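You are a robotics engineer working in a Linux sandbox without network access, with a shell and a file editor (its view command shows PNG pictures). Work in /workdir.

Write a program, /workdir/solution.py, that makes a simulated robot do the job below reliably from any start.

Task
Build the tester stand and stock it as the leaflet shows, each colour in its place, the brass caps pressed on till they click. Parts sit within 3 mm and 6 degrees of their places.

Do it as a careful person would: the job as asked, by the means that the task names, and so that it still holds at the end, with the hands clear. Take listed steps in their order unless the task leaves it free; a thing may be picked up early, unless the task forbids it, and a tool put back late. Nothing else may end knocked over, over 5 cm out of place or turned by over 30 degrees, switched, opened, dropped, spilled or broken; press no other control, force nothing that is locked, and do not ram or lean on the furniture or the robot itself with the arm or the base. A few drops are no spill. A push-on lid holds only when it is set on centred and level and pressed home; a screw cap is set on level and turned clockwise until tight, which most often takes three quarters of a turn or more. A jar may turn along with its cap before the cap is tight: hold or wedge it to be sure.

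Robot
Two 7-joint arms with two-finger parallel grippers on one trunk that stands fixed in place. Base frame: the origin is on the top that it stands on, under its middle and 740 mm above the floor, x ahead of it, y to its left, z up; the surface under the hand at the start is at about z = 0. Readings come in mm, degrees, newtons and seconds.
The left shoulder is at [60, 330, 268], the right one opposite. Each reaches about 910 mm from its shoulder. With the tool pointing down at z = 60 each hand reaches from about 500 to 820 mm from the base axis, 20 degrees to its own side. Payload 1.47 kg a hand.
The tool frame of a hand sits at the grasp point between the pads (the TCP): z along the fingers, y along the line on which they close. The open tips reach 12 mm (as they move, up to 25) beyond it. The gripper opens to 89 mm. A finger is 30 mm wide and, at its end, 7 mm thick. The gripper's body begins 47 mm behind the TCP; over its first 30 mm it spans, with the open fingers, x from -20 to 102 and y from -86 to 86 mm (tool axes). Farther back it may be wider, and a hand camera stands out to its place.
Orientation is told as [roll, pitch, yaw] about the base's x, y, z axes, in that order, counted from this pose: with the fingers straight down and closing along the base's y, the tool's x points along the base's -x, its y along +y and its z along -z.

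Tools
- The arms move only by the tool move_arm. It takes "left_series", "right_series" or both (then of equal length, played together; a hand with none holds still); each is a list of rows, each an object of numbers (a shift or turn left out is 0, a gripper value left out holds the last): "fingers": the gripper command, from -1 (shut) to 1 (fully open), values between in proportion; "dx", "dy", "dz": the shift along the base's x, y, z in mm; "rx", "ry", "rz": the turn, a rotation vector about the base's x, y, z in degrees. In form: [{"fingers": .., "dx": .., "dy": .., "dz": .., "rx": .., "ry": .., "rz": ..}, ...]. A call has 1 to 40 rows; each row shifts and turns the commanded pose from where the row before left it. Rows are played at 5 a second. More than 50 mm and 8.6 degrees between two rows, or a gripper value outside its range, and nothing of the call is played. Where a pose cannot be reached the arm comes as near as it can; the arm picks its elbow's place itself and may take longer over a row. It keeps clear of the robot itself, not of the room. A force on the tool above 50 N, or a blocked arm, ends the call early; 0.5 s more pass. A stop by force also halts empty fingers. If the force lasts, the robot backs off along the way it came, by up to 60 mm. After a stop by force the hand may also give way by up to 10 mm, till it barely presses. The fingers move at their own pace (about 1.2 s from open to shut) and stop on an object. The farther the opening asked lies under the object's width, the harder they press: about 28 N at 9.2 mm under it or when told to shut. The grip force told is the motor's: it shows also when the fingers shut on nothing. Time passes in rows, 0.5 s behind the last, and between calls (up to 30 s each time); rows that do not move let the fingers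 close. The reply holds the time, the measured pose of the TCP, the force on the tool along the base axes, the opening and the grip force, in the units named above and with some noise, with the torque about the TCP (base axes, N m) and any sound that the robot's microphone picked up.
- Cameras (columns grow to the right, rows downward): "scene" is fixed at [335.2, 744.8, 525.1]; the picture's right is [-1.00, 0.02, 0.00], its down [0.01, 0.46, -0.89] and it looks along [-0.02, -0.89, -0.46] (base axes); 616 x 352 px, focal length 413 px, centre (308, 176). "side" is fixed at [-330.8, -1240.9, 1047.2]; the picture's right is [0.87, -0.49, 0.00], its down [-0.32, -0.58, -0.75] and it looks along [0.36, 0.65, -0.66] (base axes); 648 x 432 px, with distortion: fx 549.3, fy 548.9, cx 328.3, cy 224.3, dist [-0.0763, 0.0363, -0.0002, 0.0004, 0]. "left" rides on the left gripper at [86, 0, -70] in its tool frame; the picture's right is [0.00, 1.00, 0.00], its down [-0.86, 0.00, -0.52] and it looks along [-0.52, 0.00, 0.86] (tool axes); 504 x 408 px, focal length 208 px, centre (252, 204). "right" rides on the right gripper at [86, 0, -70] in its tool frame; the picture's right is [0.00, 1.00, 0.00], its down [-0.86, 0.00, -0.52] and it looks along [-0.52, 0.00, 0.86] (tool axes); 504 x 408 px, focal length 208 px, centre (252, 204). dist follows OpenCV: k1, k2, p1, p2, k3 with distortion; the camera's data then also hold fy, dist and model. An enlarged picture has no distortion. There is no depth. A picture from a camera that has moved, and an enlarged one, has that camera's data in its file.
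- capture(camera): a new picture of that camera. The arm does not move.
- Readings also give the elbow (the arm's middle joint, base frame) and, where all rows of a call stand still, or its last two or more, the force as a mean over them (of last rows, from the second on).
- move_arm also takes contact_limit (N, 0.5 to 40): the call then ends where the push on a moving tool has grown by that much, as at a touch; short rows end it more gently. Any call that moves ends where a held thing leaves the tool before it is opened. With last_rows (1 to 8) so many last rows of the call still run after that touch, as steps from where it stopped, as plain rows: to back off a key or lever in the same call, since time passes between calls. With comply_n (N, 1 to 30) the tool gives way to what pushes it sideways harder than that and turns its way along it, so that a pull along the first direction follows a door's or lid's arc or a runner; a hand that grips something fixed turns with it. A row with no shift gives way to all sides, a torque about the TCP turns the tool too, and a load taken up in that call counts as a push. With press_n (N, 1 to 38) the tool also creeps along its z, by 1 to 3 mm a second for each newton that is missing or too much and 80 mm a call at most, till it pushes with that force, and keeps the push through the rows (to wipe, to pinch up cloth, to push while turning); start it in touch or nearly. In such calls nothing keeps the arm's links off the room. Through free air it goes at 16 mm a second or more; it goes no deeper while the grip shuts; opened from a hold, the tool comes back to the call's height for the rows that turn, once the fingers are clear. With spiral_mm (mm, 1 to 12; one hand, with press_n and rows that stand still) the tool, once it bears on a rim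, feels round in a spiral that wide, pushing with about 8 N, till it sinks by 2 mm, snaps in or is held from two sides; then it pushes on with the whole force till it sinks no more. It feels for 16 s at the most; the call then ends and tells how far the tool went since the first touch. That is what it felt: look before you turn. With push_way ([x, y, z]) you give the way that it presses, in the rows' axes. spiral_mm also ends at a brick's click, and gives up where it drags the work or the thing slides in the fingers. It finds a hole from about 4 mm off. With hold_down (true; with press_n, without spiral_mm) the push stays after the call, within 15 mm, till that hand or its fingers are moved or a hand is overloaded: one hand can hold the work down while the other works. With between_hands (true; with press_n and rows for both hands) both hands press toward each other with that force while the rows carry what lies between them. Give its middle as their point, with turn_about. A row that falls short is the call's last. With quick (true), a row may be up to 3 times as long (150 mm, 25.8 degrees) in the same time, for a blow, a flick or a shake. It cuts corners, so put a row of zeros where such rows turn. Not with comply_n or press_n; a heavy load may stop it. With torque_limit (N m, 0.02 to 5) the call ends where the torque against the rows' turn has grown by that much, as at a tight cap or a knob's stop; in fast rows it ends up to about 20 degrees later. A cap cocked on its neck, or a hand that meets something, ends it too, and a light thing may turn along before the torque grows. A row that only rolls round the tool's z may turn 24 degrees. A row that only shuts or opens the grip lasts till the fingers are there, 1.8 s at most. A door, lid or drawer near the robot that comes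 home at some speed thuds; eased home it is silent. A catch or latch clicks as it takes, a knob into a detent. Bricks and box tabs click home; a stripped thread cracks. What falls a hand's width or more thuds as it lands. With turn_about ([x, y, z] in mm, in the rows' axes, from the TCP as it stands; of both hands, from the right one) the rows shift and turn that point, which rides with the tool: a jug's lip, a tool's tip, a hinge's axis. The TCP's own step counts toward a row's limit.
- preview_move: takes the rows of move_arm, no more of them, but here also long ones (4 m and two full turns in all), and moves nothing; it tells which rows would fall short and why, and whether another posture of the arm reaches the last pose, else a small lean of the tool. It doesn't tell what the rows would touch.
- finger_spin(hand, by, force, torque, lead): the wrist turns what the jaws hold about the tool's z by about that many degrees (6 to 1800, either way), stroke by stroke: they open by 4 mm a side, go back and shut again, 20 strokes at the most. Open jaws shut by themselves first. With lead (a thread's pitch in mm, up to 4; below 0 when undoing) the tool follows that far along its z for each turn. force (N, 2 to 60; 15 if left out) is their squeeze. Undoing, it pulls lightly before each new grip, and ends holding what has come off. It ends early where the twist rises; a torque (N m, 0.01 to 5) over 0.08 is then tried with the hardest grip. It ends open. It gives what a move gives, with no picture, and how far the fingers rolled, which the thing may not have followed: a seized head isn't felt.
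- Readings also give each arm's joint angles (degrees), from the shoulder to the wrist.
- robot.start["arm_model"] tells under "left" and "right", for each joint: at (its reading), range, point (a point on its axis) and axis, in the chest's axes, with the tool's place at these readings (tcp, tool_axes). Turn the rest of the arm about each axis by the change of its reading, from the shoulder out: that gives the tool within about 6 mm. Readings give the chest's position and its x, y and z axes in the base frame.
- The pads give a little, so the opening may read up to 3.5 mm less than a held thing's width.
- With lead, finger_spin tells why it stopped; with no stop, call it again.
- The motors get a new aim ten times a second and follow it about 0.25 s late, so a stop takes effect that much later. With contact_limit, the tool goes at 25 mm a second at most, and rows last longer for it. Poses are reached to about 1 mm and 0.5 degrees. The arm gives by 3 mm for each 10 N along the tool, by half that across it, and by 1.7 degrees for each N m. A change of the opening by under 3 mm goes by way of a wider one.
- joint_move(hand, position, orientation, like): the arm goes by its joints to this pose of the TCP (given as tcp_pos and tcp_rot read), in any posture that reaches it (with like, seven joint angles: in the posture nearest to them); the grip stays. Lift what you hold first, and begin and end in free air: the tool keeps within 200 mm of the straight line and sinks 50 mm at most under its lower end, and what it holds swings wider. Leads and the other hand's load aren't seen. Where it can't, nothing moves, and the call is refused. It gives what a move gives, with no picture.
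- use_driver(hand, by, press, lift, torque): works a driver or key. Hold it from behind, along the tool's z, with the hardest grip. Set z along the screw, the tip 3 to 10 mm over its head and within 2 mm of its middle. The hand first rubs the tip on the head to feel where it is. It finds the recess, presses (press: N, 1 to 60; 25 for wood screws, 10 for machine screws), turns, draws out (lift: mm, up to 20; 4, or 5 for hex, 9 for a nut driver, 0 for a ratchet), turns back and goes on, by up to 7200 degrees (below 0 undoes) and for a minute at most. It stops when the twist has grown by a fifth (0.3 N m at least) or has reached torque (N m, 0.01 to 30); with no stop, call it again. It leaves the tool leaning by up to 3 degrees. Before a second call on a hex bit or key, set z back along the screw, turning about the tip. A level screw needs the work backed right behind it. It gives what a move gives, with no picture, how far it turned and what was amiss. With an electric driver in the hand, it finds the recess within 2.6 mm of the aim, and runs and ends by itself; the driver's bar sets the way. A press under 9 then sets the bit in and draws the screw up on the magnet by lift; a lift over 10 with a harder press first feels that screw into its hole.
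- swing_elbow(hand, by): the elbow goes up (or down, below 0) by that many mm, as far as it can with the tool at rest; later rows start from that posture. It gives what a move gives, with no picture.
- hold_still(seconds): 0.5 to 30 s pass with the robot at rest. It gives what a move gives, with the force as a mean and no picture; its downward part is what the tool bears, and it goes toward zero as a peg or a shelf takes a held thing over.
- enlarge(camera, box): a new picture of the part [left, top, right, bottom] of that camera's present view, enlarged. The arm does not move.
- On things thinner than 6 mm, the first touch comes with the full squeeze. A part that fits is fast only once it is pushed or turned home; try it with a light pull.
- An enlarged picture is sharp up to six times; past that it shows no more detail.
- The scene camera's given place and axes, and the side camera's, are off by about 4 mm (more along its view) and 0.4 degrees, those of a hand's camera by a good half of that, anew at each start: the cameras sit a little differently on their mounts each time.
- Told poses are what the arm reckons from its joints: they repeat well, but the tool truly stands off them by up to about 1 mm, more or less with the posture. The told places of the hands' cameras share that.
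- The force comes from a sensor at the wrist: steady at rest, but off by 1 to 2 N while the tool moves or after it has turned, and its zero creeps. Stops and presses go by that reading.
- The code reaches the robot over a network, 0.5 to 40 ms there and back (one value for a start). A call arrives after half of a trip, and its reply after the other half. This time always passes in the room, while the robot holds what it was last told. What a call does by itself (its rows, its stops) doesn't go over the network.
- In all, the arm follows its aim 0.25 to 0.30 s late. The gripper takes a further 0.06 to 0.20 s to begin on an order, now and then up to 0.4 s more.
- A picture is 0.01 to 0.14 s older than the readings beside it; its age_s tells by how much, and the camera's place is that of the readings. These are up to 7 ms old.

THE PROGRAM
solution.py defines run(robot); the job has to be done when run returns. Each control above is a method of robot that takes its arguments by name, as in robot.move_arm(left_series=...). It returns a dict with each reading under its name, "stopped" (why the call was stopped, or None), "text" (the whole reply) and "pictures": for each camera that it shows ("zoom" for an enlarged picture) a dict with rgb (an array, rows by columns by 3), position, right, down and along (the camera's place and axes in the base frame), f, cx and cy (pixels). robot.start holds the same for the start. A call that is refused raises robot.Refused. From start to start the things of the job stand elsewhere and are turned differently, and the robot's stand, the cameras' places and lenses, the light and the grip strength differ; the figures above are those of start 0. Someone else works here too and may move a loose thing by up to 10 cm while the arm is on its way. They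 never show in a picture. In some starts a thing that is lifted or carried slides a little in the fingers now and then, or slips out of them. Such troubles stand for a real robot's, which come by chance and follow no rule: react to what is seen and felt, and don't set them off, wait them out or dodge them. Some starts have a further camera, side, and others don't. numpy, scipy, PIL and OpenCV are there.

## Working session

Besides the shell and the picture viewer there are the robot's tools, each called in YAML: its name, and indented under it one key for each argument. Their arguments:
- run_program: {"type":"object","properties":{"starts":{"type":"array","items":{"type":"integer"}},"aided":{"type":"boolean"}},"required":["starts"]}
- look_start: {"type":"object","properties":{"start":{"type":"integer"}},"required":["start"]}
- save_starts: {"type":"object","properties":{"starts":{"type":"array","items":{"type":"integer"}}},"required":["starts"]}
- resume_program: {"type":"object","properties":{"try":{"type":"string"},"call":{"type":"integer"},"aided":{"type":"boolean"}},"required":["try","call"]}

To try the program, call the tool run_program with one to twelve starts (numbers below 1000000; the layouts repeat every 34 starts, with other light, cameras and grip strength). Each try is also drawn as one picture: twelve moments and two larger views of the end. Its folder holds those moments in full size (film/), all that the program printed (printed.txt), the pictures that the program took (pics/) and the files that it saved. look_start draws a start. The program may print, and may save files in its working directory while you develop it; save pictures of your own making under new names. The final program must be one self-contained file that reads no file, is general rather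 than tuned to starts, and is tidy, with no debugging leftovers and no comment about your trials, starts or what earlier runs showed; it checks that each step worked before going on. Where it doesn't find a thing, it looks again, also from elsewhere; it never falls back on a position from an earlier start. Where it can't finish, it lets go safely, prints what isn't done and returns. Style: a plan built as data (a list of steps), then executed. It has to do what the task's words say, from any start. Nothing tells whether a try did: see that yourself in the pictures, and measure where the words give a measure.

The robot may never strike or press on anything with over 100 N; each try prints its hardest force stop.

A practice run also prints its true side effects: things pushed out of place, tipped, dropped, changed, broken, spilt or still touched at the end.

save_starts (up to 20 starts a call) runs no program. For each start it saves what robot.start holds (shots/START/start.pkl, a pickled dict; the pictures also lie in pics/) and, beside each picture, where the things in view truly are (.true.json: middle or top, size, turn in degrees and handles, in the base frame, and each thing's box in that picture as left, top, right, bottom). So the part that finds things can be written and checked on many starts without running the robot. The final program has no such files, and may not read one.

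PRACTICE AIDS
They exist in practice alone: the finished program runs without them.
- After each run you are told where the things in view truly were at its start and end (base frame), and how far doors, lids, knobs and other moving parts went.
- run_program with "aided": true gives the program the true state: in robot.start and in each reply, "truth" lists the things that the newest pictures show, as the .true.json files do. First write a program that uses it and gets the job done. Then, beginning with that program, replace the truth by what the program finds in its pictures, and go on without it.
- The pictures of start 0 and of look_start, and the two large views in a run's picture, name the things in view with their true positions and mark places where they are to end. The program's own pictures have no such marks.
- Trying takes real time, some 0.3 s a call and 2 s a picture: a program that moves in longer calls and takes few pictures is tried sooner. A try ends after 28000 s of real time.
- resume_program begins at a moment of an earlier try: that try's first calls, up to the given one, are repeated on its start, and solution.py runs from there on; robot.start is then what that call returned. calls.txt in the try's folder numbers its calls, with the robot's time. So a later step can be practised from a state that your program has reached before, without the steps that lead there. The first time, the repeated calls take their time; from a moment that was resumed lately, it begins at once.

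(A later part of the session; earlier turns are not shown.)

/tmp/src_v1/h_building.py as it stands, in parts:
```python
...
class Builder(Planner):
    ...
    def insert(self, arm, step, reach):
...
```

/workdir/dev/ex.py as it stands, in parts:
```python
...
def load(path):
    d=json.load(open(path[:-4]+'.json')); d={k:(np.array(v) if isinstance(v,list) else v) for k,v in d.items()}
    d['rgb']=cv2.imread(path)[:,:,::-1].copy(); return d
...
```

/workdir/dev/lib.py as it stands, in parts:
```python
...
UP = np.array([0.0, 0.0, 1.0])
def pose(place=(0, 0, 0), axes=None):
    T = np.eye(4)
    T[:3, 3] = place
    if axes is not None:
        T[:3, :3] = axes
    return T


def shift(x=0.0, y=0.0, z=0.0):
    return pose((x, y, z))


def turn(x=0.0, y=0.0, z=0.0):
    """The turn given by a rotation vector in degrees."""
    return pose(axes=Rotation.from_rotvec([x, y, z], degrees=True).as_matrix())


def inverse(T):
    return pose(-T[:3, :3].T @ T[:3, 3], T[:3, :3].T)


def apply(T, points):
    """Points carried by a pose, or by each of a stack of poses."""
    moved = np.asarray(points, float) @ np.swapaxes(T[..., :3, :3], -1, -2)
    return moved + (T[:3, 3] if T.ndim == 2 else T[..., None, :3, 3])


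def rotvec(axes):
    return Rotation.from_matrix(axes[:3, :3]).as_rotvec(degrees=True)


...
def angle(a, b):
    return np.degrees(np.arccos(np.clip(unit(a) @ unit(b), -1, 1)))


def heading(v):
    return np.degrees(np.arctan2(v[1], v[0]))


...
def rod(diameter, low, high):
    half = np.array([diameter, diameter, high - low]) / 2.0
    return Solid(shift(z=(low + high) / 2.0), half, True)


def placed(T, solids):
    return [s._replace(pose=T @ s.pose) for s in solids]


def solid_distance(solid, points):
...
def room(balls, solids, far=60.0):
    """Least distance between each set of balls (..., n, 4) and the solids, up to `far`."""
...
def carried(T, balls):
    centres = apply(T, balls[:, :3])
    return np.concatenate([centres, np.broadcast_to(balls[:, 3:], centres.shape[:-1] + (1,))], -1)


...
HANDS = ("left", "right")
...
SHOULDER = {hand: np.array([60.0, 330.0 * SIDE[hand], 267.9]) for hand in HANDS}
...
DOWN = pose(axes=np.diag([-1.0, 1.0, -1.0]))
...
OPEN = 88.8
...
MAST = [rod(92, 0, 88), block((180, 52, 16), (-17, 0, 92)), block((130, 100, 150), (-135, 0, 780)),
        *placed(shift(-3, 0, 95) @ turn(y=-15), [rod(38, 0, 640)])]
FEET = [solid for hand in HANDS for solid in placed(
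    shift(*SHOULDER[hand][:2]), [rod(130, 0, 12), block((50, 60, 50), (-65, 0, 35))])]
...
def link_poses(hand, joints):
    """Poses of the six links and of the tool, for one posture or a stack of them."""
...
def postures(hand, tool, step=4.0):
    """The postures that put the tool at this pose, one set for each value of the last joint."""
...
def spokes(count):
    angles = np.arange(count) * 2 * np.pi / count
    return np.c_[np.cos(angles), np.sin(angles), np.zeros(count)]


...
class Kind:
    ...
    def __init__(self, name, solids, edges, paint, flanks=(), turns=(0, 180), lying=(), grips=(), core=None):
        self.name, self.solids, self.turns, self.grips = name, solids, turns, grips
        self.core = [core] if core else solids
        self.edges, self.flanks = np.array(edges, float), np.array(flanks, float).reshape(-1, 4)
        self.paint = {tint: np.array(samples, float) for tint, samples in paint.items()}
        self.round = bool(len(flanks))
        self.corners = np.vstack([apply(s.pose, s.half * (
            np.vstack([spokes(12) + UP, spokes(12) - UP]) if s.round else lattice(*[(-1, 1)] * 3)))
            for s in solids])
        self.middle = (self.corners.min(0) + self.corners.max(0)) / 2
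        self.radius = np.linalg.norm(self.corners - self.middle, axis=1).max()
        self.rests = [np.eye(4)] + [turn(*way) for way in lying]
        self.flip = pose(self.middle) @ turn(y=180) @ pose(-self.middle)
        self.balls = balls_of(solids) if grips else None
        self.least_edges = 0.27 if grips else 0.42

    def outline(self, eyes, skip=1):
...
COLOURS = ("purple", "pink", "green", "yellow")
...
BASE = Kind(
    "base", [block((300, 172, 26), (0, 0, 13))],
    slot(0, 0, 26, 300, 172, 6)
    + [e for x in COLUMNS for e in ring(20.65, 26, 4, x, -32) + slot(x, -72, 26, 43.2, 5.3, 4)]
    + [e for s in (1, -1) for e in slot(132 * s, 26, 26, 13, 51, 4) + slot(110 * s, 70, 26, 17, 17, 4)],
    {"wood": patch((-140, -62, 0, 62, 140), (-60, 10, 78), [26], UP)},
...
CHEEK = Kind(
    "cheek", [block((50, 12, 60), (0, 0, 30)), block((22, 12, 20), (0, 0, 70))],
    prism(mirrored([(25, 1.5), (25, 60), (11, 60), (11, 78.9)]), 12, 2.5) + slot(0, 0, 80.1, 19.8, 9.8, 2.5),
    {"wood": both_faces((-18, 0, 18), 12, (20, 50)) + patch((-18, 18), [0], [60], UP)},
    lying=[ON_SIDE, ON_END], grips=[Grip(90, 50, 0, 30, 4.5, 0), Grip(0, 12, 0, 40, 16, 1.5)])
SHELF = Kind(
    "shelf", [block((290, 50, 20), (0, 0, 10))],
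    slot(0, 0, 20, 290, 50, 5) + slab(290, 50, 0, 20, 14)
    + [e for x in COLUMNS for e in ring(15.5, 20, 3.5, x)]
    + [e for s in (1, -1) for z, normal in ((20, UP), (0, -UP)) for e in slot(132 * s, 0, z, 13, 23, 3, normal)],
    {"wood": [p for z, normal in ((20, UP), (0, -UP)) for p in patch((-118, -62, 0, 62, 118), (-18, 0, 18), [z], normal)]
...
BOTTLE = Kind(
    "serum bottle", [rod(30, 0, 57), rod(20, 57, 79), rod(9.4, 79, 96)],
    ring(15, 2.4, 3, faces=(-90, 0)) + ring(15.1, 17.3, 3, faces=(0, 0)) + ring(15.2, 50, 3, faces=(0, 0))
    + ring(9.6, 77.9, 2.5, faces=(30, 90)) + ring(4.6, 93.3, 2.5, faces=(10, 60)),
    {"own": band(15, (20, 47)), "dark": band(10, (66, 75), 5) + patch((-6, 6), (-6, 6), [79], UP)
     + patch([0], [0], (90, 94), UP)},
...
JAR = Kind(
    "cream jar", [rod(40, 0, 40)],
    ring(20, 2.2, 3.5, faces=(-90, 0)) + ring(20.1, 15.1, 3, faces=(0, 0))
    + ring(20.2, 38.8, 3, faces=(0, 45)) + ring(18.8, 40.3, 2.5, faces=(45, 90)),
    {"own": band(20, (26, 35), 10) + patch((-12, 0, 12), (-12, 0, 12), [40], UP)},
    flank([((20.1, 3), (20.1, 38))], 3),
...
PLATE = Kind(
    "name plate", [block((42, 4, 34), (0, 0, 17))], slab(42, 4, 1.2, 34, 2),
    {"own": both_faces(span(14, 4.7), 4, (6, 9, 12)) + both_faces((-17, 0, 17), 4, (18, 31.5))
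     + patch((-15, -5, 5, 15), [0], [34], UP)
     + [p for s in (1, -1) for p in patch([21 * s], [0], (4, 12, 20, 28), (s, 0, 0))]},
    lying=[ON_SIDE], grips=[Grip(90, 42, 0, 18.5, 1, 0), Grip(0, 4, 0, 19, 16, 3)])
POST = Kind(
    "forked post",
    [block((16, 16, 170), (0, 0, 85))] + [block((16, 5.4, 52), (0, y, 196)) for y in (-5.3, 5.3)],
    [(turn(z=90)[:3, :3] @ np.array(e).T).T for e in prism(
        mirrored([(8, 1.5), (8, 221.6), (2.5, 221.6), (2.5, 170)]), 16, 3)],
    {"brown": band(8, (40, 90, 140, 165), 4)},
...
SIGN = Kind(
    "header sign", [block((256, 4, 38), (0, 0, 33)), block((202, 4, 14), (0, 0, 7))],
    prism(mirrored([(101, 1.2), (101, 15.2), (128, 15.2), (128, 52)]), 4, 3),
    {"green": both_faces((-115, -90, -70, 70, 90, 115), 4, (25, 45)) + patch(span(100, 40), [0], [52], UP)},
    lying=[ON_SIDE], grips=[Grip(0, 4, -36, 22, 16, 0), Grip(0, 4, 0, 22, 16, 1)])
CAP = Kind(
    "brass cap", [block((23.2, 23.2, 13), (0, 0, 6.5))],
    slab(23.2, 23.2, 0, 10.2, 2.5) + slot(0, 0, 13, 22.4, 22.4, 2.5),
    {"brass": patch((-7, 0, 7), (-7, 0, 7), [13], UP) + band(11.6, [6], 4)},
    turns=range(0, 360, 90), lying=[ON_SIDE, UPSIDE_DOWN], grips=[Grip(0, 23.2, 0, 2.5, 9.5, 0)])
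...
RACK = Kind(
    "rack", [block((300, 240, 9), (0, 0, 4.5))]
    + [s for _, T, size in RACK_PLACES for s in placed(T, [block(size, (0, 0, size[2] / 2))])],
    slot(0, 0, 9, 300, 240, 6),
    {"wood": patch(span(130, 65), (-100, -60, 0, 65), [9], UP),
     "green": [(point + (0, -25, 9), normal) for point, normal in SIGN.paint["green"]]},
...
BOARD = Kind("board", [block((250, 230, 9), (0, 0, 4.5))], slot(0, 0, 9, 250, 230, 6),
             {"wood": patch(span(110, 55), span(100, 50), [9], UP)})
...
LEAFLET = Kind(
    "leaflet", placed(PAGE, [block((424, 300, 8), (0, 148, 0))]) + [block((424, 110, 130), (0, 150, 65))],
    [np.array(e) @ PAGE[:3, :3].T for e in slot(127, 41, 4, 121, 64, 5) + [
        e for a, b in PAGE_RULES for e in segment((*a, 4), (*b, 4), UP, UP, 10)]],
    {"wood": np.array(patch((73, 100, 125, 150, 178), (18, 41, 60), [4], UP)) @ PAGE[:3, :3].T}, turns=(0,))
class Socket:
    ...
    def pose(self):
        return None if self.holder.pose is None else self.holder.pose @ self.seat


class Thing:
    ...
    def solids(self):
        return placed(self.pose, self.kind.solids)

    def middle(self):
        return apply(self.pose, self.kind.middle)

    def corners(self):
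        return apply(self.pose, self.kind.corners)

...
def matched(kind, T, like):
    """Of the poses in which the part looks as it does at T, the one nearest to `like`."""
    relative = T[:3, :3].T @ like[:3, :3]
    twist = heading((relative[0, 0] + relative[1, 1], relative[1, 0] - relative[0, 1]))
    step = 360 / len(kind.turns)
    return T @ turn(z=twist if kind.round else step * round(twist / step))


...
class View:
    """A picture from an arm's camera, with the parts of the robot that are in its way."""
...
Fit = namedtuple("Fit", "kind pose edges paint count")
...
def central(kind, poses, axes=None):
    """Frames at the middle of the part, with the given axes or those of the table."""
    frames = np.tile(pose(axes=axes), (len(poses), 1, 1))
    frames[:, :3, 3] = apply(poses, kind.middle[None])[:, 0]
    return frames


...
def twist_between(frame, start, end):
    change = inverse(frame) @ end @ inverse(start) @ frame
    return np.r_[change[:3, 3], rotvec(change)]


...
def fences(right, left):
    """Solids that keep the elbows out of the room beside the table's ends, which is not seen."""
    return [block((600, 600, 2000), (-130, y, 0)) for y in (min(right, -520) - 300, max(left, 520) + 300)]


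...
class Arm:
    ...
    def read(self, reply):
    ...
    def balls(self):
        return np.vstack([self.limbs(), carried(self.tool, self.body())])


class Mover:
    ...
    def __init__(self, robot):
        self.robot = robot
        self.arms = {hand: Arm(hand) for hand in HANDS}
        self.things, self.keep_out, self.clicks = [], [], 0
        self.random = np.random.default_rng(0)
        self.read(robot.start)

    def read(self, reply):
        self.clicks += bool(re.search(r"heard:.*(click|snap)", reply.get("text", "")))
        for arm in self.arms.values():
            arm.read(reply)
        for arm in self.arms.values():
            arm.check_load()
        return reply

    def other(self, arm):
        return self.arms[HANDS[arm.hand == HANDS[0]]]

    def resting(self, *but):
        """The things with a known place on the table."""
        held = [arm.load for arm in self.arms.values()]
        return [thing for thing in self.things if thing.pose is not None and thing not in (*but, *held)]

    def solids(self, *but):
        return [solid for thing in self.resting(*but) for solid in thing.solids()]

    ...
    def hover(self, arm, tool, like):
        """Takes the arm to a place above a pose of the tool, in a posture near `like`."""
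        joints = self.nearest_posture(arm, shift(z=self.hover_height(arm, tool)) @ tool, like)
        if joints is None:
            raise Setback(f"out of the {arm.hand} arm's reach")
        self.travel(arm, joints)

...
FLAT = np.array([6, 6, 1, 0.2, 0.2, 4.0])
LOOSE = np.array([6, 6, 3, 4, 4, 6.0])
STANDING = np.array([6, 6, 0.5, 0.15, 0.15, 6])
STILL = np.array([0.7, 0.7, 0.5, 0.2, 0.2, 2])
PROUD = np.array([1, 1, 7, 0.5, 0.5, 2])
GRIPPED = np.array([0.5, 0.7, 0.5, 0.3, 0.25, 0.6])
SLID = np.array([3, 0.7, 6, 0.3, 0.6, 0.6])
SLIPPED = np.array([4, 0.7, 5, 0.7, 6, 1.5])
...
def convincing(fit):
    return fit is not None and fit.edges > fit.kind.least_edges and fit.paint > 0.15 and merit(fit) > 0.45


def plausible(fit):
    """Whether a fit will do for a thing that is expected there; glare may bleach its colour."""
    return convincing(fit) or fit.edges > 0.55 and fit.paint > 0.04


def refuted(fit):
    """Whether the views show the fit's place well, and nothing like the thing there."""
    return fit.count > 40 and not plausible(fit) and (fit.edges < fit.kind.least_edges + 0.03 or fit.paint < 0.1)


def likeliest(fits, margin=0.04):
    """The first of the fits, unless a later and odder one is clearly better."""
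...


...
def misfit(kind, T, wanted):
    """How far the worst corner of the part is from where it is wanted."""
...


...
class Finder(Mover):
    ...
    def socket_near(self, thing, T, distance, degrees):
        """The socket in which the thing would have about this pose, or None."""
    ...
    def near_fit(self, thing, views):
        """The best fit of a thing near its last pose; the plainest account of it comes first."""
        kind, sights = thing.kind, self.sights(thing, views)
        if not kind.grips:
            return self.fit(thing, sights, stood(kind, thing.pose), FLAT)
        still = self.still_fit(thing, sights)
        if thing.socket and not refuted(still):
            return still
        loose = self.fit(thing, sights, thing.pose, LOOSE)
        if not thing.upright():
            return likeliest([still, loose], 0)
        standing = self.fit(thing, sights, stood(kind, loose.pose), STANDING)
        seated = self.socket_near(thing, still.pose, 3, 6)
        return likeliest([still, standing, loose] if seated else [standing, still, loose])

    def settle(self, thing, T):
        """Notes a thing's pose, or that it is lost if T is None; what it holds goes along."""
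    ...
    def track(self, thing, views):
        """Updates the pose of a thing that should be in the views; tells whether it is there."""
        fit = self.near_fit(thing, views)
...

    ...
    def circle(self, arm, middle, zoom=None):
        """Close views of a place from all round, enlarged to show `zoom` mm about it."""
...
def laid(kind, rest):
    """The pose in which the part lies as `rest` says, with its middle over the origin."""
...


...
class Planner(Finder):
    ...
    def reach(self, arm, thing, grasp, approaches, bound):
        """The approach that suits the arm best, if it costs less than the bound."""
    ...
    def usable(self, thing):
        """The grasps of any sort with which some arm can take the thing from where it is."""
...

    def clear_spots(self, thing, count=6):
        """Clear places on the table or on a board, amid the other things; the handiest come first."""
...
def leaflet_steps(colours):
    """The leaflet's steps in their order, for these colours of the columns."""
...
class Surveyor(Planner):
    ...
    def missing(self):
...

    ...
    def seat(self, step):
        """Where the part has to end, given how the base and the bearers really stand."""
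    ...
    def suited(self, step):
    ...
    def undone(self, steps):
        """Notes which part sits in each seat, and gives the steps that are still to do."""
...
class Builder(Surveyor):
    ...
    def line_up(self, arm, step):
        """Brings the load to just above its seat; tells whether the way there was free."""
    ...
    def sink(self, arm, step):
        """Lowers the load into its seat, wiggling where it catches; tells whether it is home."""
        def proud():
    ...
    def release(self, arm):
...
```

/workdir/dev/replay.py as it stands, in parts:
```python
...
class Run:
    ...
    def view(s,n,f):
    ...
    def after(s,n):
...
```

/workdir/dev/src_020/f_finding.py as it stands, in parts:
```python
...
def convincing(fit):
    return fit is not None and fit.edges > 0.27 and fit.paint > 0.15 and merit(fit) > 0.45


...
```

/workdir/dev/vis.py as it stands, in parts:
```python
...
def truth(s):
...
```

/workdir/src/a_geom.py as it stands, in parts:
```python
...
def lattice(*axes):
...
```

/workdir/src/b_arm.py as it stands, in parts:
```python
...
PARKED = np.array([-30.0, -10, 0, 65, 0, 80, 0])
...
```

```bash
                arm.cast = colour_cast([arm.wide["rgb"]] + [view.rgb for view in views if view.arm is arm])
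            for count in (1, 4):
                self.find(self.things[:count], views)
                self.calibrate(flat, views)
            self.find(self.parts, views)
            colours = self.leaflet.pose is not None and self.read_leaflet(self.leaflet, views)
            if colours and not self.missing():
                break
        if not colours or self.base.pose is None:
            raise Setback("the base is not found" if colours else "the leaflet cannot be read")
        sides = [thing.middle()[1] for thing in self.resting()]
        self.keep_out = fences(min(sides) - 120, max(sides) + 120)
        for arm in reversed(self.arms.values()):
            views += self.circle(arm, min(
                (thing for thing in flat if thing.pose is not None),
                key=lambda t: abs(np.linalg.norm(t.middle() - SHOULDER[arm.hand]) - 450) - 130 * (t is self.base)).middle())
        self.calibrate(flat, views)
        for thing in self.resting():
            thing.doubtful = not thing.upright()
        steps = leaflet_steps(colours)
        for step, socket in zip(steps, self.seats):
            step.socket = socket
        return steps

    def seat(self, step):
        """Where the part has to end, given how the base and the bearers really stand."""
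        T = step.socket.pose()
        if len(step.bearers) == 1:
            bearer, = step.bearers
            drawn = bearer.socket.pose()
            return matched(bearer.kind, bearer.thing.pose, drawn) @ inverse(drawn) @ T
        if step.bearers:
            first, second = (apply(b.thing.pose, UP * b.kind.corners[:, 2].max()) for b in step.bearers)
            return pose([*(first + second)[:2] / 2, T[2, 3]]) @ turn(z=heading(second - first))
        return T

    def suited(self, step):
        return [thing for thing in self.parts if (thing.kind, thing.colour) == (step.kind, step.colour)]

    def undone(self, steps):
        """Notes which part sits in each seat, and gives the steps that are still to do."""
        for step in steps:
            step.thing = next((thing for thing in self.suited(step) if thing.socket is step.socket), None)
            step.clicked &= step.thing is not None
        done = [step for step in steps if step.thing and step.click == step.clicked]
        self.locked = [under.thing for step in done for under in (*step.bearers, *step.covers)]
        self.locked += [step.thing for step in done if step.click]
        self.movable = [thing for thing in self.parts if thing not in [step.thing for step in done]]
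        return [step for step in steps if step not in done]


# ---------------------------------------------------------------- building

WIGGLES = (1.0, 1.7, 2.5, 3.3)
TRIES = 10


class Builder(Surveyor):
    """Carries out the steps."""

    def pick(self, choice, wary):
        """Takes a thing; looks at it on the way down, and if wary also at its neighbours."""
        thing, arm, grasp = choice.thing, choice.arm, choice.grasp
        self.park(self.other(arm))
        self.hover(arm, choice.pick.part @ inverse(grasp.hold), choice.pick.joints)
        wide = [self.look(arm)] if wary else []
        for other in self.resting(thing) if wary else ():
            near = not other.socket and np.linalg.norm(other.middle() - thing.middle()) < 200
            if near and refuted(self.still_fit(other, self.sights(other, wide))) and not self.track(other, wide):
                raise Setback(f"the {other} is not where it was")
        views = []
        for height in (22, 0):
            views.append(self.look(arm, thing.corners()))
            if thing.socket:
                self.track(thing.socket.holder, wide + views)
            if not self.follow(thing, views):
                self.settle(thing, None)
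                raise Setback(f"the {thing} is not where it was")
            part = matched(thing.kind, thing.pose, choice.pick.part)
            if misfit(thing.kind, part, choice.pick.part) > 12:
                raise Setback(f"the {thing} has moved")
            tool = part @ inverse(grasp.hold)
            self.glide(arm, shift(z=height) @ tool, 30 if height else 3,
                       width=grasp.opening, contact_limit=8 if height else 5)
            if arm.tool[2, 3] > tool[2, 3] + height + 3:
                thing.doubtful = True
                raise Setback(f"something is in the way of the {thing}")
        self.jaws(arm, 0)
        if not -3.8 < arm.width - grasp.width < 2 or arm.width < 1.5:
            thing.doubtful = True
            raise Setback(f"the jaws missed the {thing}")
        offset = twist_between(arm.tool, arm.tool @ grasp.hold, part)
        arm.load, arm.gripped, thing.socket = thing, arm.width, None
        arm.hold = twisted(np.eye(4), offset * [1, 0, 1, 0, 1, 0])[0] @ grasp.hold
        self.rise(arm)

    def take_aim(self, arm, step, load_too):
        """Sees where the seat is, and how the load sits in the fingers; gives the tool's goal."""
        thing = arm.load
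        near = np.vstack([thing.corners(), apply(self.seat(step), thing.kind.corners)])
        views = [self.look(arm), self.look(arm, near)]
        if load_too and not self.track_load(arm, views):
            raise Setback(f"the {thing} is not seen in the fingers")
        if not self.track(self.base, views):
            raise Setback("the base is not where it was")
        for bearer in step.bearers:
            bearer.thing.pose = self.still_fit(bearer.thing, self.sights(bearer.thing, views)).pose
        return matched(thing.kind, self.seat(step), thing.pose) @ inverse(arm.hold)

    def line_up(self, arm, step):
        """Brings the load to just above its seat; tells whether the way there was free."""
        tool = self.take_aim(arm, step, True)
        if not self.glide(arm, shift(z=step.depth + 5) @ tool, contact_limit=5):
            return False
        tool = self.take_aim(arm, step, False)
        for _ in range(3):
            if misfit(step.kind, shift(z=arm.tool[2, 3] - tool[2, 3]) @ tool @ arm.hold, arm.load.pose) < 0.6:
                break
            self.glide(arm, shift(z=step.depth + 4) @ tool @ inverse(arm.tool) @ arm.aim, contact_limit=5)
        return True

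    def lower(self, arm, distance):
        """Lets the tool down slowly, till it has gone that far or touches something."""
        rows = int(np.ceil(distance))
        for first in range(0, rows, 40):
            if self.climb(arm, [-distance / rows] * min(rows - first, 40), contact_limit=3)["stopped"]:
                return

    def sink(self, arm, step):
        """Lowers the load into its seat, wiggling where it catches; tells whether it is home."""
        def proud():
            return arm.load.pose[2, 3] - self.seat(step)[2, 3]

        clicks = self.clicks
        self.lower(arm, proud() + 1)
        radii, before = list(WIGGLES), step.depth - 2
        while proud() > 2.5 and (radii or proud() < before - 2) and self.clicks == clicks:
            sinking, before = proud() < before - 2, proud()
            if sinking:
                self.push(arm, 6, int(3 + min(proud(), 30) / 3))
            else:
                self.wiggle(arm, radii.pop(0))
        for force in (8, 13, 18) if step.click else (8,):
            if -3 < proud() < step.depth - 4 and (force == 8 or self.clicks == clicks):
                self.push(arm, force, 4)
        self.ease(arm)
        return self.clicks > clicks if step.click else abs(proud()) < 2.5

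    def release(self, arm):
        arm.load = None
        self.jaws(arm, arm.width + RELEASE_GAP + 1)
        self.rise(arm)

    def put(self, arm, step, reach):
        """Carries the load to the step's seat, puts it in and lets go."""
        thing = arm.load
        self.hover(arm, reach.part @ inverse(arm.hold), reach.joints)
        for _ in range(4):
            if self.line_up(arm, step) and self.sink(arm, step):
                thing.socket, step.clicked = step.socket, step.click
                self.release(arm)
                thing.pose = step.socket.pose()
                return
            self.track_load(arm, [self.look(arm), self.look(arm, thing.corners())])
            tool = matched(step.kind, self.seat(step), thing.pose) @ inverse(arm.hold)
            if arm.tool[2, 3] < tool[2, 3] + step.depth - 3:
                self.glide(arm, pose([*arm.tool[:2, 3], tool[2, 3] + step.depth + 3], tool[:3, :3]), 3, contact_limit=8)
            self.rise(arm)
        raise Setback(f"the {thing} does not go in")

    def confirm(self, arm, thing, step):
        """Checks by sight that the part stays in its seat, and right down in it."""
        views = [self.look(arm), self.look(arm, thing.corners())]
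        self.track(self.base, views)
        if step.clicked:
            return
        sights = self.sights(thing, views)
        fit = likeliest([self.still_fit(thing, sights), self.fit(thing, sights, shift(z=8) @ thing.pose, PROUD)], 0.15)
        if plausible(fit):
            self.settle(thing, fit.pose)
        elif not self.track(thing, views):
            self.settle(thing, None)
        if thing.socket is not step.socket:
            thing.doubtful = True
            raise Setback(f"the {thing} is not seen in its seat")

    def set_down(self, arm, reach):
        """Carries the load to a clear spot, lowers it till it rests there and lets go."""
        thing = arm.load
        self.hover(arm, reach.part @ inverse(arm.hold), reach.joints)
        self.track_load(arm, [self.look(arm), self.look(arm, thing.corners())])
        tool = matched(thing.kind, reach.part, thing.pose) @ inverse(arm.hold)
        if self.glide(arm, shift(z=8) @ tool, contact_limit=4):
            self.lower(arm, 10)
        self.release(arm)
        if not self.track(thing, [self.look(arm), self.look(arm, thing.corners())]):
            self.settle(thing, None)
            raise Setback(f"the {thing} does not stay where it was put")

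    def carry_out(self, step):
        """Puts a part into the step's seat, or makes a move that has to come before that."""
        loose = [thing for thing in self.suited(step) if thing in self.movable and thing.pose is not None]
        for thing in loose:
            if thing.doubtful:
                self.examine(thing)
        loose = [thing for thing in loose if thing.pose is not None]
        if not loose or self.base.pose is None:
            raise Setback("the part or the base is not found")
        seat, self.whim = self.seat(step), max(step.setbacks - 1, 0)
        choices = [self.choose(thing, [thing.pose], [seat], grasps(thing.kind.grips)) for thing in loose]
        direct = min(filter(None, choices), key=lambda choice: choice.cost, default=None)
        movable = [thing for thing in self.movable if thing.pose is not None]
        moves = itertools.chain([direct], (self.detour(thing, seat) for thing in loose),
                                (self.clearing(thing, seat, movable) for thing in loose))
        choice = next(filter(None, moves), None)
        if not choice:
            for thing in loose:
                thing.doubtful = True
            raise Setback("there is no way to take the part")
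        self.pick(choice, wary=not step.setbacks)
        if direct:
            self.put(choice.arm, step, choice.place)
            self.confirm(choice.arm, choice.thing, step)
        else:
            self.set_down(choice.arm, choice.place)

    def unload(self, arm):
        """Puts the load down at a clear spot, if the arm reaches one."""
        thing, grasp = arm.load, Grasp(0, arm.gripped, arm.gripped + RELEASE_GAP, arm.hold)
        self.rise(arm)
        for rest, spot in itertools.product(thing.kind.rests, self.clear_spots(thing)):
            goals = [T for goal in self.poses_at(thing, spot, rest) for T in alike(thing.kind, goal)]
            reach = self.reach(arm, thing, grasp, self.approaches(thing, grasp, goals, grasp.opening), 10)
            if reach:
                return self.set_down(arm, reach)

    def let_go(self, arm):
        """Frees the hand and lifts it; a load is first put down, at worst right where it is."""
        if arm.load:
            with contextlib.suppress(Setback):
                self.unload(arm)
        if arm.load:
            arm.load.doubtful = True
            self.glide(arm, shift(z=-arm.load.corners()[:, 2].min() - 3) @ arm.aim, contact_limit=4)
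        if arm.load or arm.squeeze > 2:
            self.release(arm)
        self.rise(arm)

    def recover(self, thorough):
        """Frees the hands and finds out how things stand after a setback."""
        for arm in self.arms.values():
            if arm.load or np.abs(arm.joints - PARKED).max() > 12:
                self.let_go(arm)
                self.jaws(arm, OPEN)
                self.refresh([self.look(arm)])
        for thing in self.missing():
            if thing.pose is None and thing.lost_at is not None:
                place, thing.lost_at = thing.lost_at * [1, 1, 0], None
                self.refresh(self.look_round(place))
                thorough |= thing.pose is None
        if thorough:
            self.refresh(self.sweep(CRUISE, True))

    def build(self, steps):
        """Does the steps in their order, till a last look all round shows that they hold."""
        upset = reviewed = thorough = False
        for _ in range(4 * len(steps)):
            step = None
            try:
                if upset:
                    upset = False
                    self.recover(thorough)
                undone = self.undone(steps)
                due = [step for step in undone if step.kind is undone[0].kind and step.tries < TRIES]
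                if due:
                    step, reviewed = min(due, key=lambda step: step.setbacks // 3), False
                    step.tries += 1
                    self.carry_out(step)
                elif undone or reviewed:
                    return
                else:
                    reviewed = True
                    self.refresh(self.look_round(self.base.middle(), 170))
            except Setback as trouble:
                print(f"{step or 'looking round'}: {trouble}")
                upset = True
                if step:
                    step.setbacks += 1
                    thorough = step.setbacks % 3 == 0 or any(t.pose is None for t in (self.base, *self.suited(step)))

    def withdraw(self):
        """Leaves both hands empty and clear of the work."""
        for arm in self.arms.values():
            for action in (self.let_go, self.park):
                with contextlib.suppress(Setback):
                    action(arm)


E
cat > src/z_main.py <<'E'
def run(robot):
    builder = Builder(robot)
    try:
        steps = builder.survey()
    except Setback as trouble:
        builder.withdraw()
        print("Nothing is done:", trouble)
        return
    builder.build(steps)
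    builder.withdraw()
    undone = builder.undone(steps)
    print("Not done: " + "; ".join(map(str, undone)) if undone else "The stand is built and stocked.")
E
sed -i 's/^import itertools$/import contextlib\nimport itertools/' src/a_geom.py
sed -i 's/        self.locked = \[\]$/        self.locked, self.movable = [], self.parts/' src/h_building.py
./build.sh && echo ok
```

```text
base37/96 base47/96 base48/95 base49/96 base50/96 base51/96 base57/97 base57/97 base58/95 base58/97 base60/95 base61/95 board56/90 board57/90 board63/86 board63/90 board63/93 board64/87 board66/85 boa
rd67/94 board69/86 board69/94 board71/86 board72/86 leaflet53/97 leaflet55/97 leaflet55/97 leaflet56/97 leaflet60/97 leaflet61/97 leaflet64/95 leaflet64/97 leaflet65/97 leaflet69/97 leaflet69/98 leafl
et70/97 rack29/57 rack29/69 rack30/35 rack32/60 rack35/64 rack36/72 rack37/77 rack37/77 rack38/71 rack41/78 rack42/70 rack42/70 rack42/71 rack46/66 rack47/78 rack47/81 rack48/72 rack52/57 rack53/47 ra
ck54/70 rack54/80 rack56/67 rack57/52 rack58/52 rack58/70 rack60/84 rack61/3 rack61/84 rack62/37 rack62/64 rack62/83 rack63/2 rack64/36 rack65/3 rack65/74 rack66/56 rack67/2 rack69/2 rack69/84 rack70/
2 rack70/70 rack70/83 rack70/85 rack71/2 rack71/2 rack71/2 rack71/2 rack71/38 rack71/52 rack71/57 rack71/84 rack71/85 rack72/2 rack72/57 rack72/57 rack72/85 rack73/2 rack73/2 rack73/2 rack73/38 rack73
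/72 rack74/2 rack74/2 rack74/37 rack75/2 rack75/3 rack75/5 rack75/70 rack75/70 rack76/2 rack76/2 rack76/2 rack76/2 rack76/2 rack76/2 rack76/2 rack76/3 rack76/76 rack76/76 rack77/2 rack77/2 rack77/2 ra
ck77/2 rack77/2 rack77/2 rack77/2 rack77/2 rack77/2 rack77/2 rack77/3 rack77/3 rack77/4 rack77/5 rack78/2 rack78/2 rack78/2 rack78/2 rack78/2 rack78/2 rack78/2 rack78/2 rack78/2 rack78/2 rack78/2 rack
78/2 rack78/2 rack78/2 rack78/2 rack78/2 rack78/2 rack78/3 rack78/4 rack78/50 rack78/70 rack79/2 rack79/2 rack79/2 rack79/2 rack79/2 rack79/2 rack79/2 rack79/3 rack79/4 rack79/4 rack79/5 rack79/70 rac
k79/76 rack80/2 rack80/2 rack80/2 rack80/2 rack80/2 rack80/3 rack80/36 rack80/5 rack80/75 rack81/2 rack81/2 rack81/2 rack81/2 rack81/3 rack81/67 rack81/67 rack81/72 rack82/3 rack82/4 rack82/73 rack82/
73 rack83/2 rack83/67 rack83/72 rack83/73 rack84/73 rack84/76 rack85/72 rack85/73 rack85/74 rack85/74 rack85/74 rack87/73 rack87/73 rack87/73 rack87/74 rack87/74 rack87/74 rack87/75 rack88/73 rack88/7
ok
```

```bash
cd /workdir && cat > dev/ed.py <<'E'
def sub(path, old, new, count=1):
    path='/workdir/'+path
    s=open(path).read(); assert old in s, (path, old); open(path,'w').write(s.replace(old,new,count))
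E
python3 - <<'E'
import sys; sys.path.insert(0,'dev')
from ed import sub
sub('src/c_parts.py','        self.least_edges = 0.27 if grips else 0.42\n','')
sub('src/f_finding.py','fit.edges > fit.kind.least_edges and fit.paint','fit.edges > 0.27 and fit.paint')
sub('src/f_finding.py','''    return convincing(fit) or fit.edges > 0.55 and fit.paint > 0.04
''','''    if not fit.kind.grips:
        return fit.edges > 0.42
    return convincing(fit) or fit.edges > 0.55 and fit.paint > 0.04
''')
sub('src/f_finding.py','(fit.edges < fit.kind.least_edges + 0.03 or fit.paint < 0.1)','(fit.edges < 0.3 or fit.paint < 0.1 or not fit.kind.grips)')
sub('src/f_finding.py','''        if thing.socket and not refuted(still):
            return still
''','''        if thing.socket and (still.count < 40 or still.edges > 0.55 and plausible(still)):
            return still
''')
sub('src/f_finding.py','''        seated = self.socket_near(thing, still.pose, 3, 6)
        return likeliest([still, standing, loose] if seated else [standing, still, loose])
''','''        if self.socket_near(thing, still.pose, 3, 6):
            return likeliest([still, likeliest([standing, loose])], 0.1)
        return likeliest([standing, still, loose])
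''')
sub('src/h_building.py','''            if thing.socket:
                self.track(thing.socket.holder, wide + views)
''','')
sub('src/h_building.py','''            near = not other.socket and np.linalg.norm(other.middle() - thing.middle()) < 200
''','''            near = not other.socket and min(solid_distance(solid, thing.middle()) for solid in other.solids()) < 160
''')
sub('src/e_motion.py','self.things, self.keep_out, self.clicks = [], [], 0','self.things, self.keep_out, self.clicked = [], [], False')
sub('src/e_motion.py','self.clicks += bool(','self.clicked |= bool(')
sub('src/h_building.py','''        clicks = self.clicks
        self.lower''','''        self.lower''')
sub('src/h_building.py','(radii or proud() < before - 2) and self.clicks == clicks:','(radii or proud() < before - 2) and not (step.click and self.clicked):')
sub('src/h_building.py','(force == 8 or self.clicks == clicks)','(force == 8 or not self.clicked)')
sub('src/h_building.py','return self.clicks > clicks if step.click else abs(proud()) < 2.5','return self.clicked if step.click else abs(proud()) < 2.5')
sub('src/h_building.py','''        thing = arm.load
        self.hover(arm, reach.part @ inverse(arm.hold), reach.joints)
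        for _ in range(4):
            if self.line_up(arm, step) and self.sink(arm, step):
                thing.socket, step.clicked = step.socket, step.click
                self.release(arm)
                thing.pose = step.socket.pose()
                return
''','''        thing, self.clicked = arm.load, False
        self.hover(arm, reach.part @ inverse(arm.hold), reach.joints)
        for _ in range(4):
            if self.line_up(arm, step) and self.sink(arm, step) or step.click and self.clicked:
                thing.pose, thing.socket, step.clicked = step.socket.pose(), step.socket, step.click
                return self.release(arm)
''')
E
cat > dev/dbg.py <<'E'

# ---- development logging
import pickle as _pickle, time as _time, traceback as _tb, builtins as _b
np.set_printoptions(suppress=True, precision=1, linewidth=200)
class _D: log=None; t=0; looks=[]; calls=0; cap=950; hook=None; b=None
class _Cap(Exception): pass
def _log(*a):
    if _D.log is None: _D.log=open('log.txt','w')
    _b.print('%4d %4.0f'%(_D.calls,_D.t),*a,file=_D.log,flush=True)
def print(*a):
    _log('##',*a); _b.print(_D.calls,*a)
def _wrap(cls,name,after=None,before=None):
    old=getattr(cls,name)
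    def new(self,*a,**k):
        c=before(self,*a,**k) if before else None
        r=old(self,*a,**k)
        if after: after(self,r,c,*a,**k)
        return r
    setattr(cls,name,new)
class _Robot:
    def __init__(s,r): s.r=r; s.start=r.start; s.Refused=r.Refused
    def __getattr__(s,n):
        f=getattr(s.r,n)
        def g(**k):
            _D.calls+=1
            if _D.calls>_D.cap or _time.process_time()>1500: raise _Cap()
            try: r=f(**k)
            except s.Refused as e: _log('REFUSED',n,str(e)[:200]); raise
            _D.t=r.get('t',_D.t)
            tx=r.get('text','')
            for l in tx.split('\n'):
                if any(w in l for w in('sound','heard','click','thud','went since')): _log('   TEXT',l[:200])
            return r
        return g
def _state(m): return [(t.kind.name,t.colour,t.pose,m.sockets.index(t.socket) if t.socket else None) for t in m.things]
def _look(m,v,c,arm,*a,**k):
    v.n=_D.calls; _D.b=m
    _D.looks.append(dict(n=_D.calls,hand=arm.hand,tool=arm.tool,mount=arm.mount,cast=arm.cast,f=v.f,centre=v.centre,width=arm.width,joints={h:x.joints for h,x in m.arms.items()},other=m.other(arm).balls(),load=m.things.index(arm.load) if arm.load else None,things=_state(m)))
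_wrap(Finder,'look',_look)
_names={id(v):k for k,v in dict(FLAT=FLAT,LOOSE=LOOSE,STANDING=STANDING,STILL=STILL,PROUD=PROUD,GRIPPED=GRIPPED,SLID=SLID,SLIPPED=SLIPPED).items()}
def _fit(m,f,c,thing,sights,expected,sigma,frame=None):
    fr=central(thing.kind,expected[None])[0] if frame is None else frame
    if len(sights)<5: _log('  fit',thing,[s.view.n for s in sights],'%d/%d n%d'%(100*f.edges,100*f.paint,f.count),_names.get(id(sigma),''),twist_between(fr,expected,f.pose),'' if plausible(f) else 'BAD')
_wrap(Finder,'fit',_fit)
_wrap(Finder,"search",lambda m,f,c,thing,views,*a,**k:_log('  search',thing,f and ('%d/%d n%d'%(100*f.edges,100*f.paint,f.count),apply(f.pose,thing.kind.middle).round().tolist(),round(angle(f.pose[:3,2],UP))),'' if convincing(f) else 'BAD'))
_wrap(Finder,'calibrate',lambda m,r,c,th,views:_log('  mounts',len(views),*[twist_between(np.eye(4),np.eye(4),a.mount).round(2).tolist() for a in m.arms.values()]))
def _play(m,r,c,arm,steps,width=None,**o):
    _log('  play',arm.hand[0],len(steps),np.sum(steps,0),'w%.1f'%arm.width,'F',arm.force,'err',np.r_[arm.tool[:3,3]-arm.aim[:3,3],rotvec(arm.tool@inverse(arm.aim))],'moved',arm.tool[:3,3]-c[:3,3],r['stopped'] or '')
_wrap(Mover,'play',_play,lambda m,arm,*a,**k:arm.tool)
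_wrap(Mover,'swing',lambda m,r,c,arm,j,*a:_log('  swing',arm.hand[0],arm.joints.round().astype(int).tolist(),arm.tool[:3,3].round(),'dq %.0f'%np.abs(arm.joints-j).max()))
def _pick(m,ch,*a,**k):
    th=ch.thing
    _log('PICK',th,th.middle().round(),'tilt %d'%angle(th.pose[:3,2],UP),ch.arm.hand,'%.1f'%ch.cost,'w%g'%ch.grasp.width,'lean %d'%round(np.degrees(np.arctan2(ch.grasp.hold[0,2],-ch.grasp.hold[2,2]))),'to',apply(ch.place.part,th.kind.middle).round(),'tilt %d'%angle(ch.place.part[:3,2],UP))
_wrap(Builder,'pick',None,_pick)
_wrap(Builder,'sink',lambda m,r,c,arm,step:_log('SINK',step,r,'proud %.1f'%(arm.load.pose[2,3]-m.seat(step)[2,3]),'calls',_D.calls-c,'at',twist_between(step.socket.pose(),matched(step.kind,step.socket.pose(),arm.load.pose),arm.load.pose)),lambda *a:_D.calls)
_wrap(Builder,'examine',lambda m,r,c,th:_log('EXAMINED',th,th.pose is not None and (th.middle().round().tolist(),round(angle(th.pose[:3,2],UP)))))
_wrap(Builder,'survey',lambda m,r,c:_log('SURVEYED',[str(t) for t in m.missing()],'pinned',sum(bool(t.socket) for t in m.parts),'base',m.base.middle(),'%.1f'%heading(m.base.pose[:3,0])))
_run=run
def run(robot):
    t=_time.time()
    try: _run(_Robot(robot))
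    except _Cap: print('CAPPED')
    except Exception: _log(_tb.format_exc()); _b.print(_tb.format_exc()[-300:])
    _log('END real %.0f cpu %.0f'%(_time.time()-t,_time.process_time()))
    _pickle.dump(_D.looks,open('looks.pkl','wb'))
E
cat > dev/mock.py <<'E'
"""Truth-based stand-in for the robot and the vision: tests planning and flow."""
import sys,pickle,time,glob; sys.path[:0]=['/workdir/dev','/workdir']
import lib
from lib import *
np.set_printoptions(suppress=True,precision=1,linewidth=200)
K={k.name:k for k in (LEAFLET,BASE,RACK,BOARD,CHEEK,POST,SIGN,PLATE,SHELF,BOTTLE,JAR,CAP)}
class Mock:
    class Refused(Exception): pass
    def __init__(s,n):
        s.start=pickle.load(open(f'/workdir/shots/{n}/start.pkl','rb')); s.st=dict(s.start); s.st['stopped']=None; s.st['text']=''; s.n=0; s.b=None; s.expect=0; s.drop=None
    def set(s,h,q,text=''):
        T=link_poses(h,q)[-1]
        s.st[h+'_tcp_pos']=T[:3,3].tolist(); s.st[h+'_tcp_rot']=Rotation.from_matrix((T@DOWN)[:3,:3]).as_euler('xyz',degrees=True).tolist(); s.st[h+'_joint angles']=list(q); s.n+=1
        if s.b and s.b.arms[h].load:
            a=s.b.arms[h]; s.b.truth[a.load]=T@a.hold
            if s.drop and s.drop(a): s.st[h+'_width']=0
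        return dict(s.st,text=text)
    def joint_move(s,hand,position,orientation,like): return s.set(hand,np.array(like))
    def capture(s,camera): s.n+=1; return dict(pictures={camera:s.start['pictures'][camera]})
    def enlarge(s,camera,box): s.n+=1; return dict(pictures={'zoom':s.start['pictures'][camera]})
    def move_arm(s,left_series=None,right_series=None,**o):
        h='left' if left_series else 'right'; q=np.array(s.st[h+'_joint angles']); T=link_poses(h,q)[-1]
        rows=left_series or right_series; assert len(rows)<=40
        for r in rows:
            d=np.array([r.get(k,0) for k in('dx','dy','dz','rx','ry','rz')]); assert np.linalg.norm(d[:3])<=50 and np.linalg.norm(d[3:])<=8.6
            T=pose(T[:3,3]+d[:3],(turn(*d[3:])@T)[:3,:3])
            if 'fingers' in r: s.st[h+'_width']=max((r['fingers']+1)/2*OPEN,s.expect if r['fingers']==-1 else 0)
        if np.abs([[r.get(k,0) for k in('dx','dy','dz','rx','ry','rz')] for r in rows]).max()>0:
            Q=postures(h,T,0.5)
            if len(Q): q=Q[np.argmin(((Q-q)**2).sum(1))]
            else: print('UNREACHABLE')
        return s.set(h,q,'heard: snap' if 'press_n' in o else '')
def world(n): return [(K[k],c,T) for k,c,T,*_ in pickle.load(open(f'/workdir/dev/world{n}.pkl','rb'))]
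class B(Builder):
    verbose=False
    def __init__(s,n):
        r=Mock(n); super().__init__(r); r.b=s; s.truth={}; s.moves=[]; W=world(n)
        for t in s.things:
            k=[i for i,w in enumerate(W) if w[0] is t.kind and w[1]==t.colour][0]; s.truth[t]=W.pop(k)[2]
    def known(s):
        for t in s.things: s.settle(t,s.truth[t])
        sides=[t.middle()[1] for t in s.resting()]; s.keep_out=fences(min(sides)-120,max(sides)+120)
        steps=leaflet_steps(COLOURS)
        for st,so in zip(steps,s.seats): st.socket=so
        return steps
    def look(s,arm,*a,**k): s.robot.n+=1; return View(arm.wide,arm,[])
    def sights(s,*a): return []
    def search(s,th,views): return None if s.truth[th] is None else Fit(th.kind,s.truth[th],.7,.9,100)
    def fit(s,th,sights,T,sigma,frame=None):
        W=s.truth[th]
        if W is not None and misfit(th.kind,T,W)<3*sigma[:3].max()+1.5: return Fit(th.kind,matched(th.kind,W,T),.7,.9,100)
        return Fit(th.kind,T,.1,.1,100)
    def calibrate(s,*a): pass
    def read_leaflet(s,*a): return COLOURS
    def pick(s,ch,wary):
        s.robot.expect=ch.grasp.width; th=ch.thing
        s.moves.append('%s %s%.1f w%g t%d>%d'%(th,ch.arm.hand[0],ch.cost,ch.grasp.width,angle(th.pose[:3,2],UP),angle(ch.place.part[:3,2],UP)))
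        if s.verbose: print(s.moves[-1])
        super().pick(ch,wary)
    def scatter(s,th,at,rng,spread=45,rest=None):
        """a random resting pose on the table, the board, the rack or the base, near `at`"""
        sides=[np.eye(4),turn(180,0,0),turn(90,0,0),turn(0,90,0)]
        P={CHEEK:[.1,0,.8,.1],SHELF:[.7,.15,.15,0],BOTTLE:[.1,0,.9,0],JAR:[.35,.25,.4,0],PLATE:[0,0,1,0],POST:[0,0,1,0],SIGN:[0,0,1,0],CAP:[.4,.35,.25,0]}[th.kind]
        rest=sides[rng.choice(4,p=P) if rest is None else rest]
        for i in range(3000):
            p=np.r_[at[:2]+rng.normal(size=2)*(spread+i/20),0]; fl=[]
            for o in s.things[:4]:
                if o.kind is not LEAFLET and (np.abs(apply(inverse(s.truth[o]),p))[:2]<o.kind.corners.max(0)[:2]).all(): p[2]=o.kind.solids[0].half[2]*2
            T=pose(p)@turn(z=rng.uniform(0,360))@laid(th.kind,rest)
            sol=[x for o in s.things if o is not th and s.truth[o] is not None for x in placed(s.truth[o],o.kind.solids)]+MAST+FEET+[rod(100,0,300)._replace(pose=shift(*SHOULDER[h][:2],150)) for h in HANDS]
            if room(carried(shift(z=.6)@T,th.kind.balls),sol)>0.3: return T
if __name__=='__main__':
    for a in sys.argv[1:]:
        n,seed=map(int,a.split(':')); b=B(n); rng=np.random.default_rng(seed); t=time.process_time(); out=[]
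        def drop(arm):
            if seed and rng.random()<0.012 and arm.load.kind is not SIGN:
                b.truth[arm.load]=b.scatter(arm.load,arm.tool[:3,3],rng); return True
        b.robot.drop=drop; lib.Builder=lambda r:b; lib.print=lambda *x: out.append(' '.join(map(str,x)))
        lib.run(b.robot); print(a,b.robot.n,'calls %.0fs'%(time.process_time()-t),len(b.moves),'moves',out,flush=True)
E
python3 - <<'E'
import pickle,glob
# worlds from the logged surveys
for run,n in (('020_start2',2),('020_start13',13),('020_start14',14)):
    L=pickle.load(open(f'/workdir/runs/{run}/looks.pkl','rb'))
    l=[l for l in L if l['n']>=50 and all(t[2] is not None for t in l['things'])][0]
    pickle.dump([t[:3] for t in l['things']],open(f'/workdir/dev/world{n}.pkl','wb')); print(n,l['n'])
for f in sorted(glob.glob('/workdir/dev/world*.pkl')):
    W=pickle.load(open(f,'rb')); print(f,len(W),[w[0] for w in W if w[2] is None])
E
./build.sh && (OMP_NUM_THREADS=1 python3 dev/mock.py 2:0 13:0 14:0 0:0 3:0 > /tmp/a.txt 2>&1 & OMP_NUM_THREADS=1 python3 dev/mock.py 7:0 8:0 10:0 11:0 12:0 > /tmp/b.txt 2>&1; wait; cat /tmp/a.txt /tmp/b.txt | cut -c1-700)
```

```text
2 50
13 51
14 50
/workdir/dev/world0.pkl 24 []
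/workdir/dev/world10.pkl 24 []
/workdir/dev/world11.pkl 24 []
/workdir/dev/world12.pkl 24 []
/workdir/dev/world13.pkl 24 []
/workdir/dev/world14.pkl 24 []
/workdir/dev/world2.pkl 24 []
/workdir/dev/world3.pkl 24 []
/workdir/dev/world7.pkl 24 []
/workdir/dev/world8.pkl 24 []
2:0 921 calls 49s 19 moves ['shelf at +0 mm: no free way for the right arm', 'brass cap at -110 mm: there is no way to take the part', 'brass cap at -110 mm: there is no way to take the part', 'brass cap at -110 mm: there is no way to take the part', 'brass cap at +110 mm: there is no way to take the part', 'brass cap at +110 mm: there is no way to take the part', 'brass cap at +110 mm: there is no way to take the part', 'brass cap at -110 mm: there is no way to take the part', 'brass cap at -110 mm: there is no way to take the part', 'brass cap at -110 mm: there is no way to take the part', 'brass cap at +110 mm: there is no way to take the part', 'brass cap at +110 mm: there is no way to t
13:0 518 calls 7s 20 moves ['The stand is built and stocked.']
14:0 535 calls 10s 20 moves ['The stand is built and stocked.']
0:0 502 calls 6s 20 moves ['The stand is built and stocked.']
3:0 342 calls 11s 6 moves ['pink serum bottle at -31 mm: there is no way to take the part', 'pink serum bottle at -31 mm: there is no way to take the part', 'pink serum bottle at -31 mm: there is no way to take the part', 'pink serum bottle at -31 mm: there is no way to take the part', 'pink serum bottle at -31 mm: there is no way to take the part', 'pink serum bottle at -31 mm: there is no way to take the part', 'pink serum bottle at -31 mm: there is no way to take the part', 'pink serum bottle at -31 mm: there is no way to take the part', 'pink serum bottle at -31 mm: there is no way to take the part', 'pink serum bottle at -31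 mm: there is no way to take the part', 'Not done: pink serum b
7:0 521 calls 9s 20 moves ['The stand is built and stocked.']
8:0 468 calls 61s 21 moves ['shelf at +0 mm: no free way for the right arm', 'Not done: purple cream jar at -93 mm; purple name plate at -93 mm; pink name plate at -31 mm; green name plate at +31 mm; yellow name plate at +93 mm; forked post at -110 mm; forked post at +110 mm; header sign at +0 mm; brass cap at -110 mm; brass cap at +110 mm']
10:0 551 calls 7s 21 moves ['The stand is built and stocked.']
11:0 566 calls 17s 22 moves ['shelf at +0 mm: no free way for the right arm', 'shelf at +0 mm: no free way for the right arm', 'The stand is built and stocked.']
12:0 511 calls 5s 20 moves ['The stand is built and stocked.']
```

```bash
cd /workdir && cat > dev/top.py <<'E'
"""Top view drawing of a builder's world."""
from mock import *
import cv2
def top(b,extra=(),balls=(),scale=0.9,marks=()):
    H,W=int(820*scale),int(1560*scale); im=np.full((H,W,3),235,np.uint8)
    def px(p): p=np.asarray(p); return np.stack([(700-p[...,1])*scale,(760-p[...,0])*scale],-1).round().astype(np.int32)
    C=dict(purple=(200,60,130),pink=(170,130,250),green=(60,160,60),yellow=(0,210,240))
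    items=[(s,(90,90,90)) for s in MAST[:2]+FEET]+[(s,C.get(t.colour) or ((120,170,210) if not t.kind.grips else (0,140,200) if t.kind is CAP else (40,80,140))) for t in b.things if t.pose is not None for s in t.solids()]+[(s,(0,0,255)) for s in extra]
    for s,c in sorted(items,key=lambda i:i[0].pose[2,3]):
        P=apply(s.pose,s.half*(np.vstack([spokes(12)+UP,spokes(12)-UP]) if s.round else lattice(*[(-1,1)]*3)))
        h=cv2.convexHull(px(P)); cv2.fillConvexPoly(im,h,c); cv2.polylines(im,[h],True,(0,0,0),1)
    for B_ in balls:
        for x in B_: cv2.circle(im,tuple(px(x[:3]).tolist()),int(x[3]*scale),(255,0,0),1)
    for m in marks: cv2.drawMarker(im,tuple(px(m).tolist()),(0,0,255),0,8)
    return im
def upto(n,k):
    b=B(n); steps=b.known()
    for st in steps[:k]:
        th=[t for t in b.suited(st) if t.socket not in b.seats][0]; b.truth[th]=st.socket.pose(); b.settle(th,b.truth[th]); st.clicked=st.click
    b.undone(steps)
    for h,a in b.arms.items(): a.joints=PARKED.copy(); a.tool=a.aim=link_poses(h,PARKED)[-1]; b.robot.set(h,PARKED)
    return b,steps
if __name__=='__main__':
    ims=[]
    for n,k in ((2,18),(3,3),(8,7)):
        b,steps=upto(n,k); th=b.suited(steps[k])[0] if n!=3 else b.suited(steps[4])[0]
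        ims.append(top(b,marks=b.clear_spots(th),scale=.5)); print(n,th,th.middle(),th.pose[:3,2],len(b.usable(th)),b.base.pose[:3,3],heading(b.base.pose[:3,0]))
    cv2.imwrite('/workdir/m.png',np.vstack(ims))
E
python3 dev/top.py
```

```text
2 brass cap [329.9 382.1   7.1] [ 0. -0.  1.] 0 [ 415.2 -183.     0.1] 178.83338228680753
3 pink serum bottle [418.4 353.6  14.7] [-0.  1.  0.] 0 [ 222.3 -107.1    0.3] -94.9372563890276
8 purple cream jar [141.8 555.1  20. ] [-0. -0.  1.] 49 [270.7 183.8   0.1] -93.39001892828648
```

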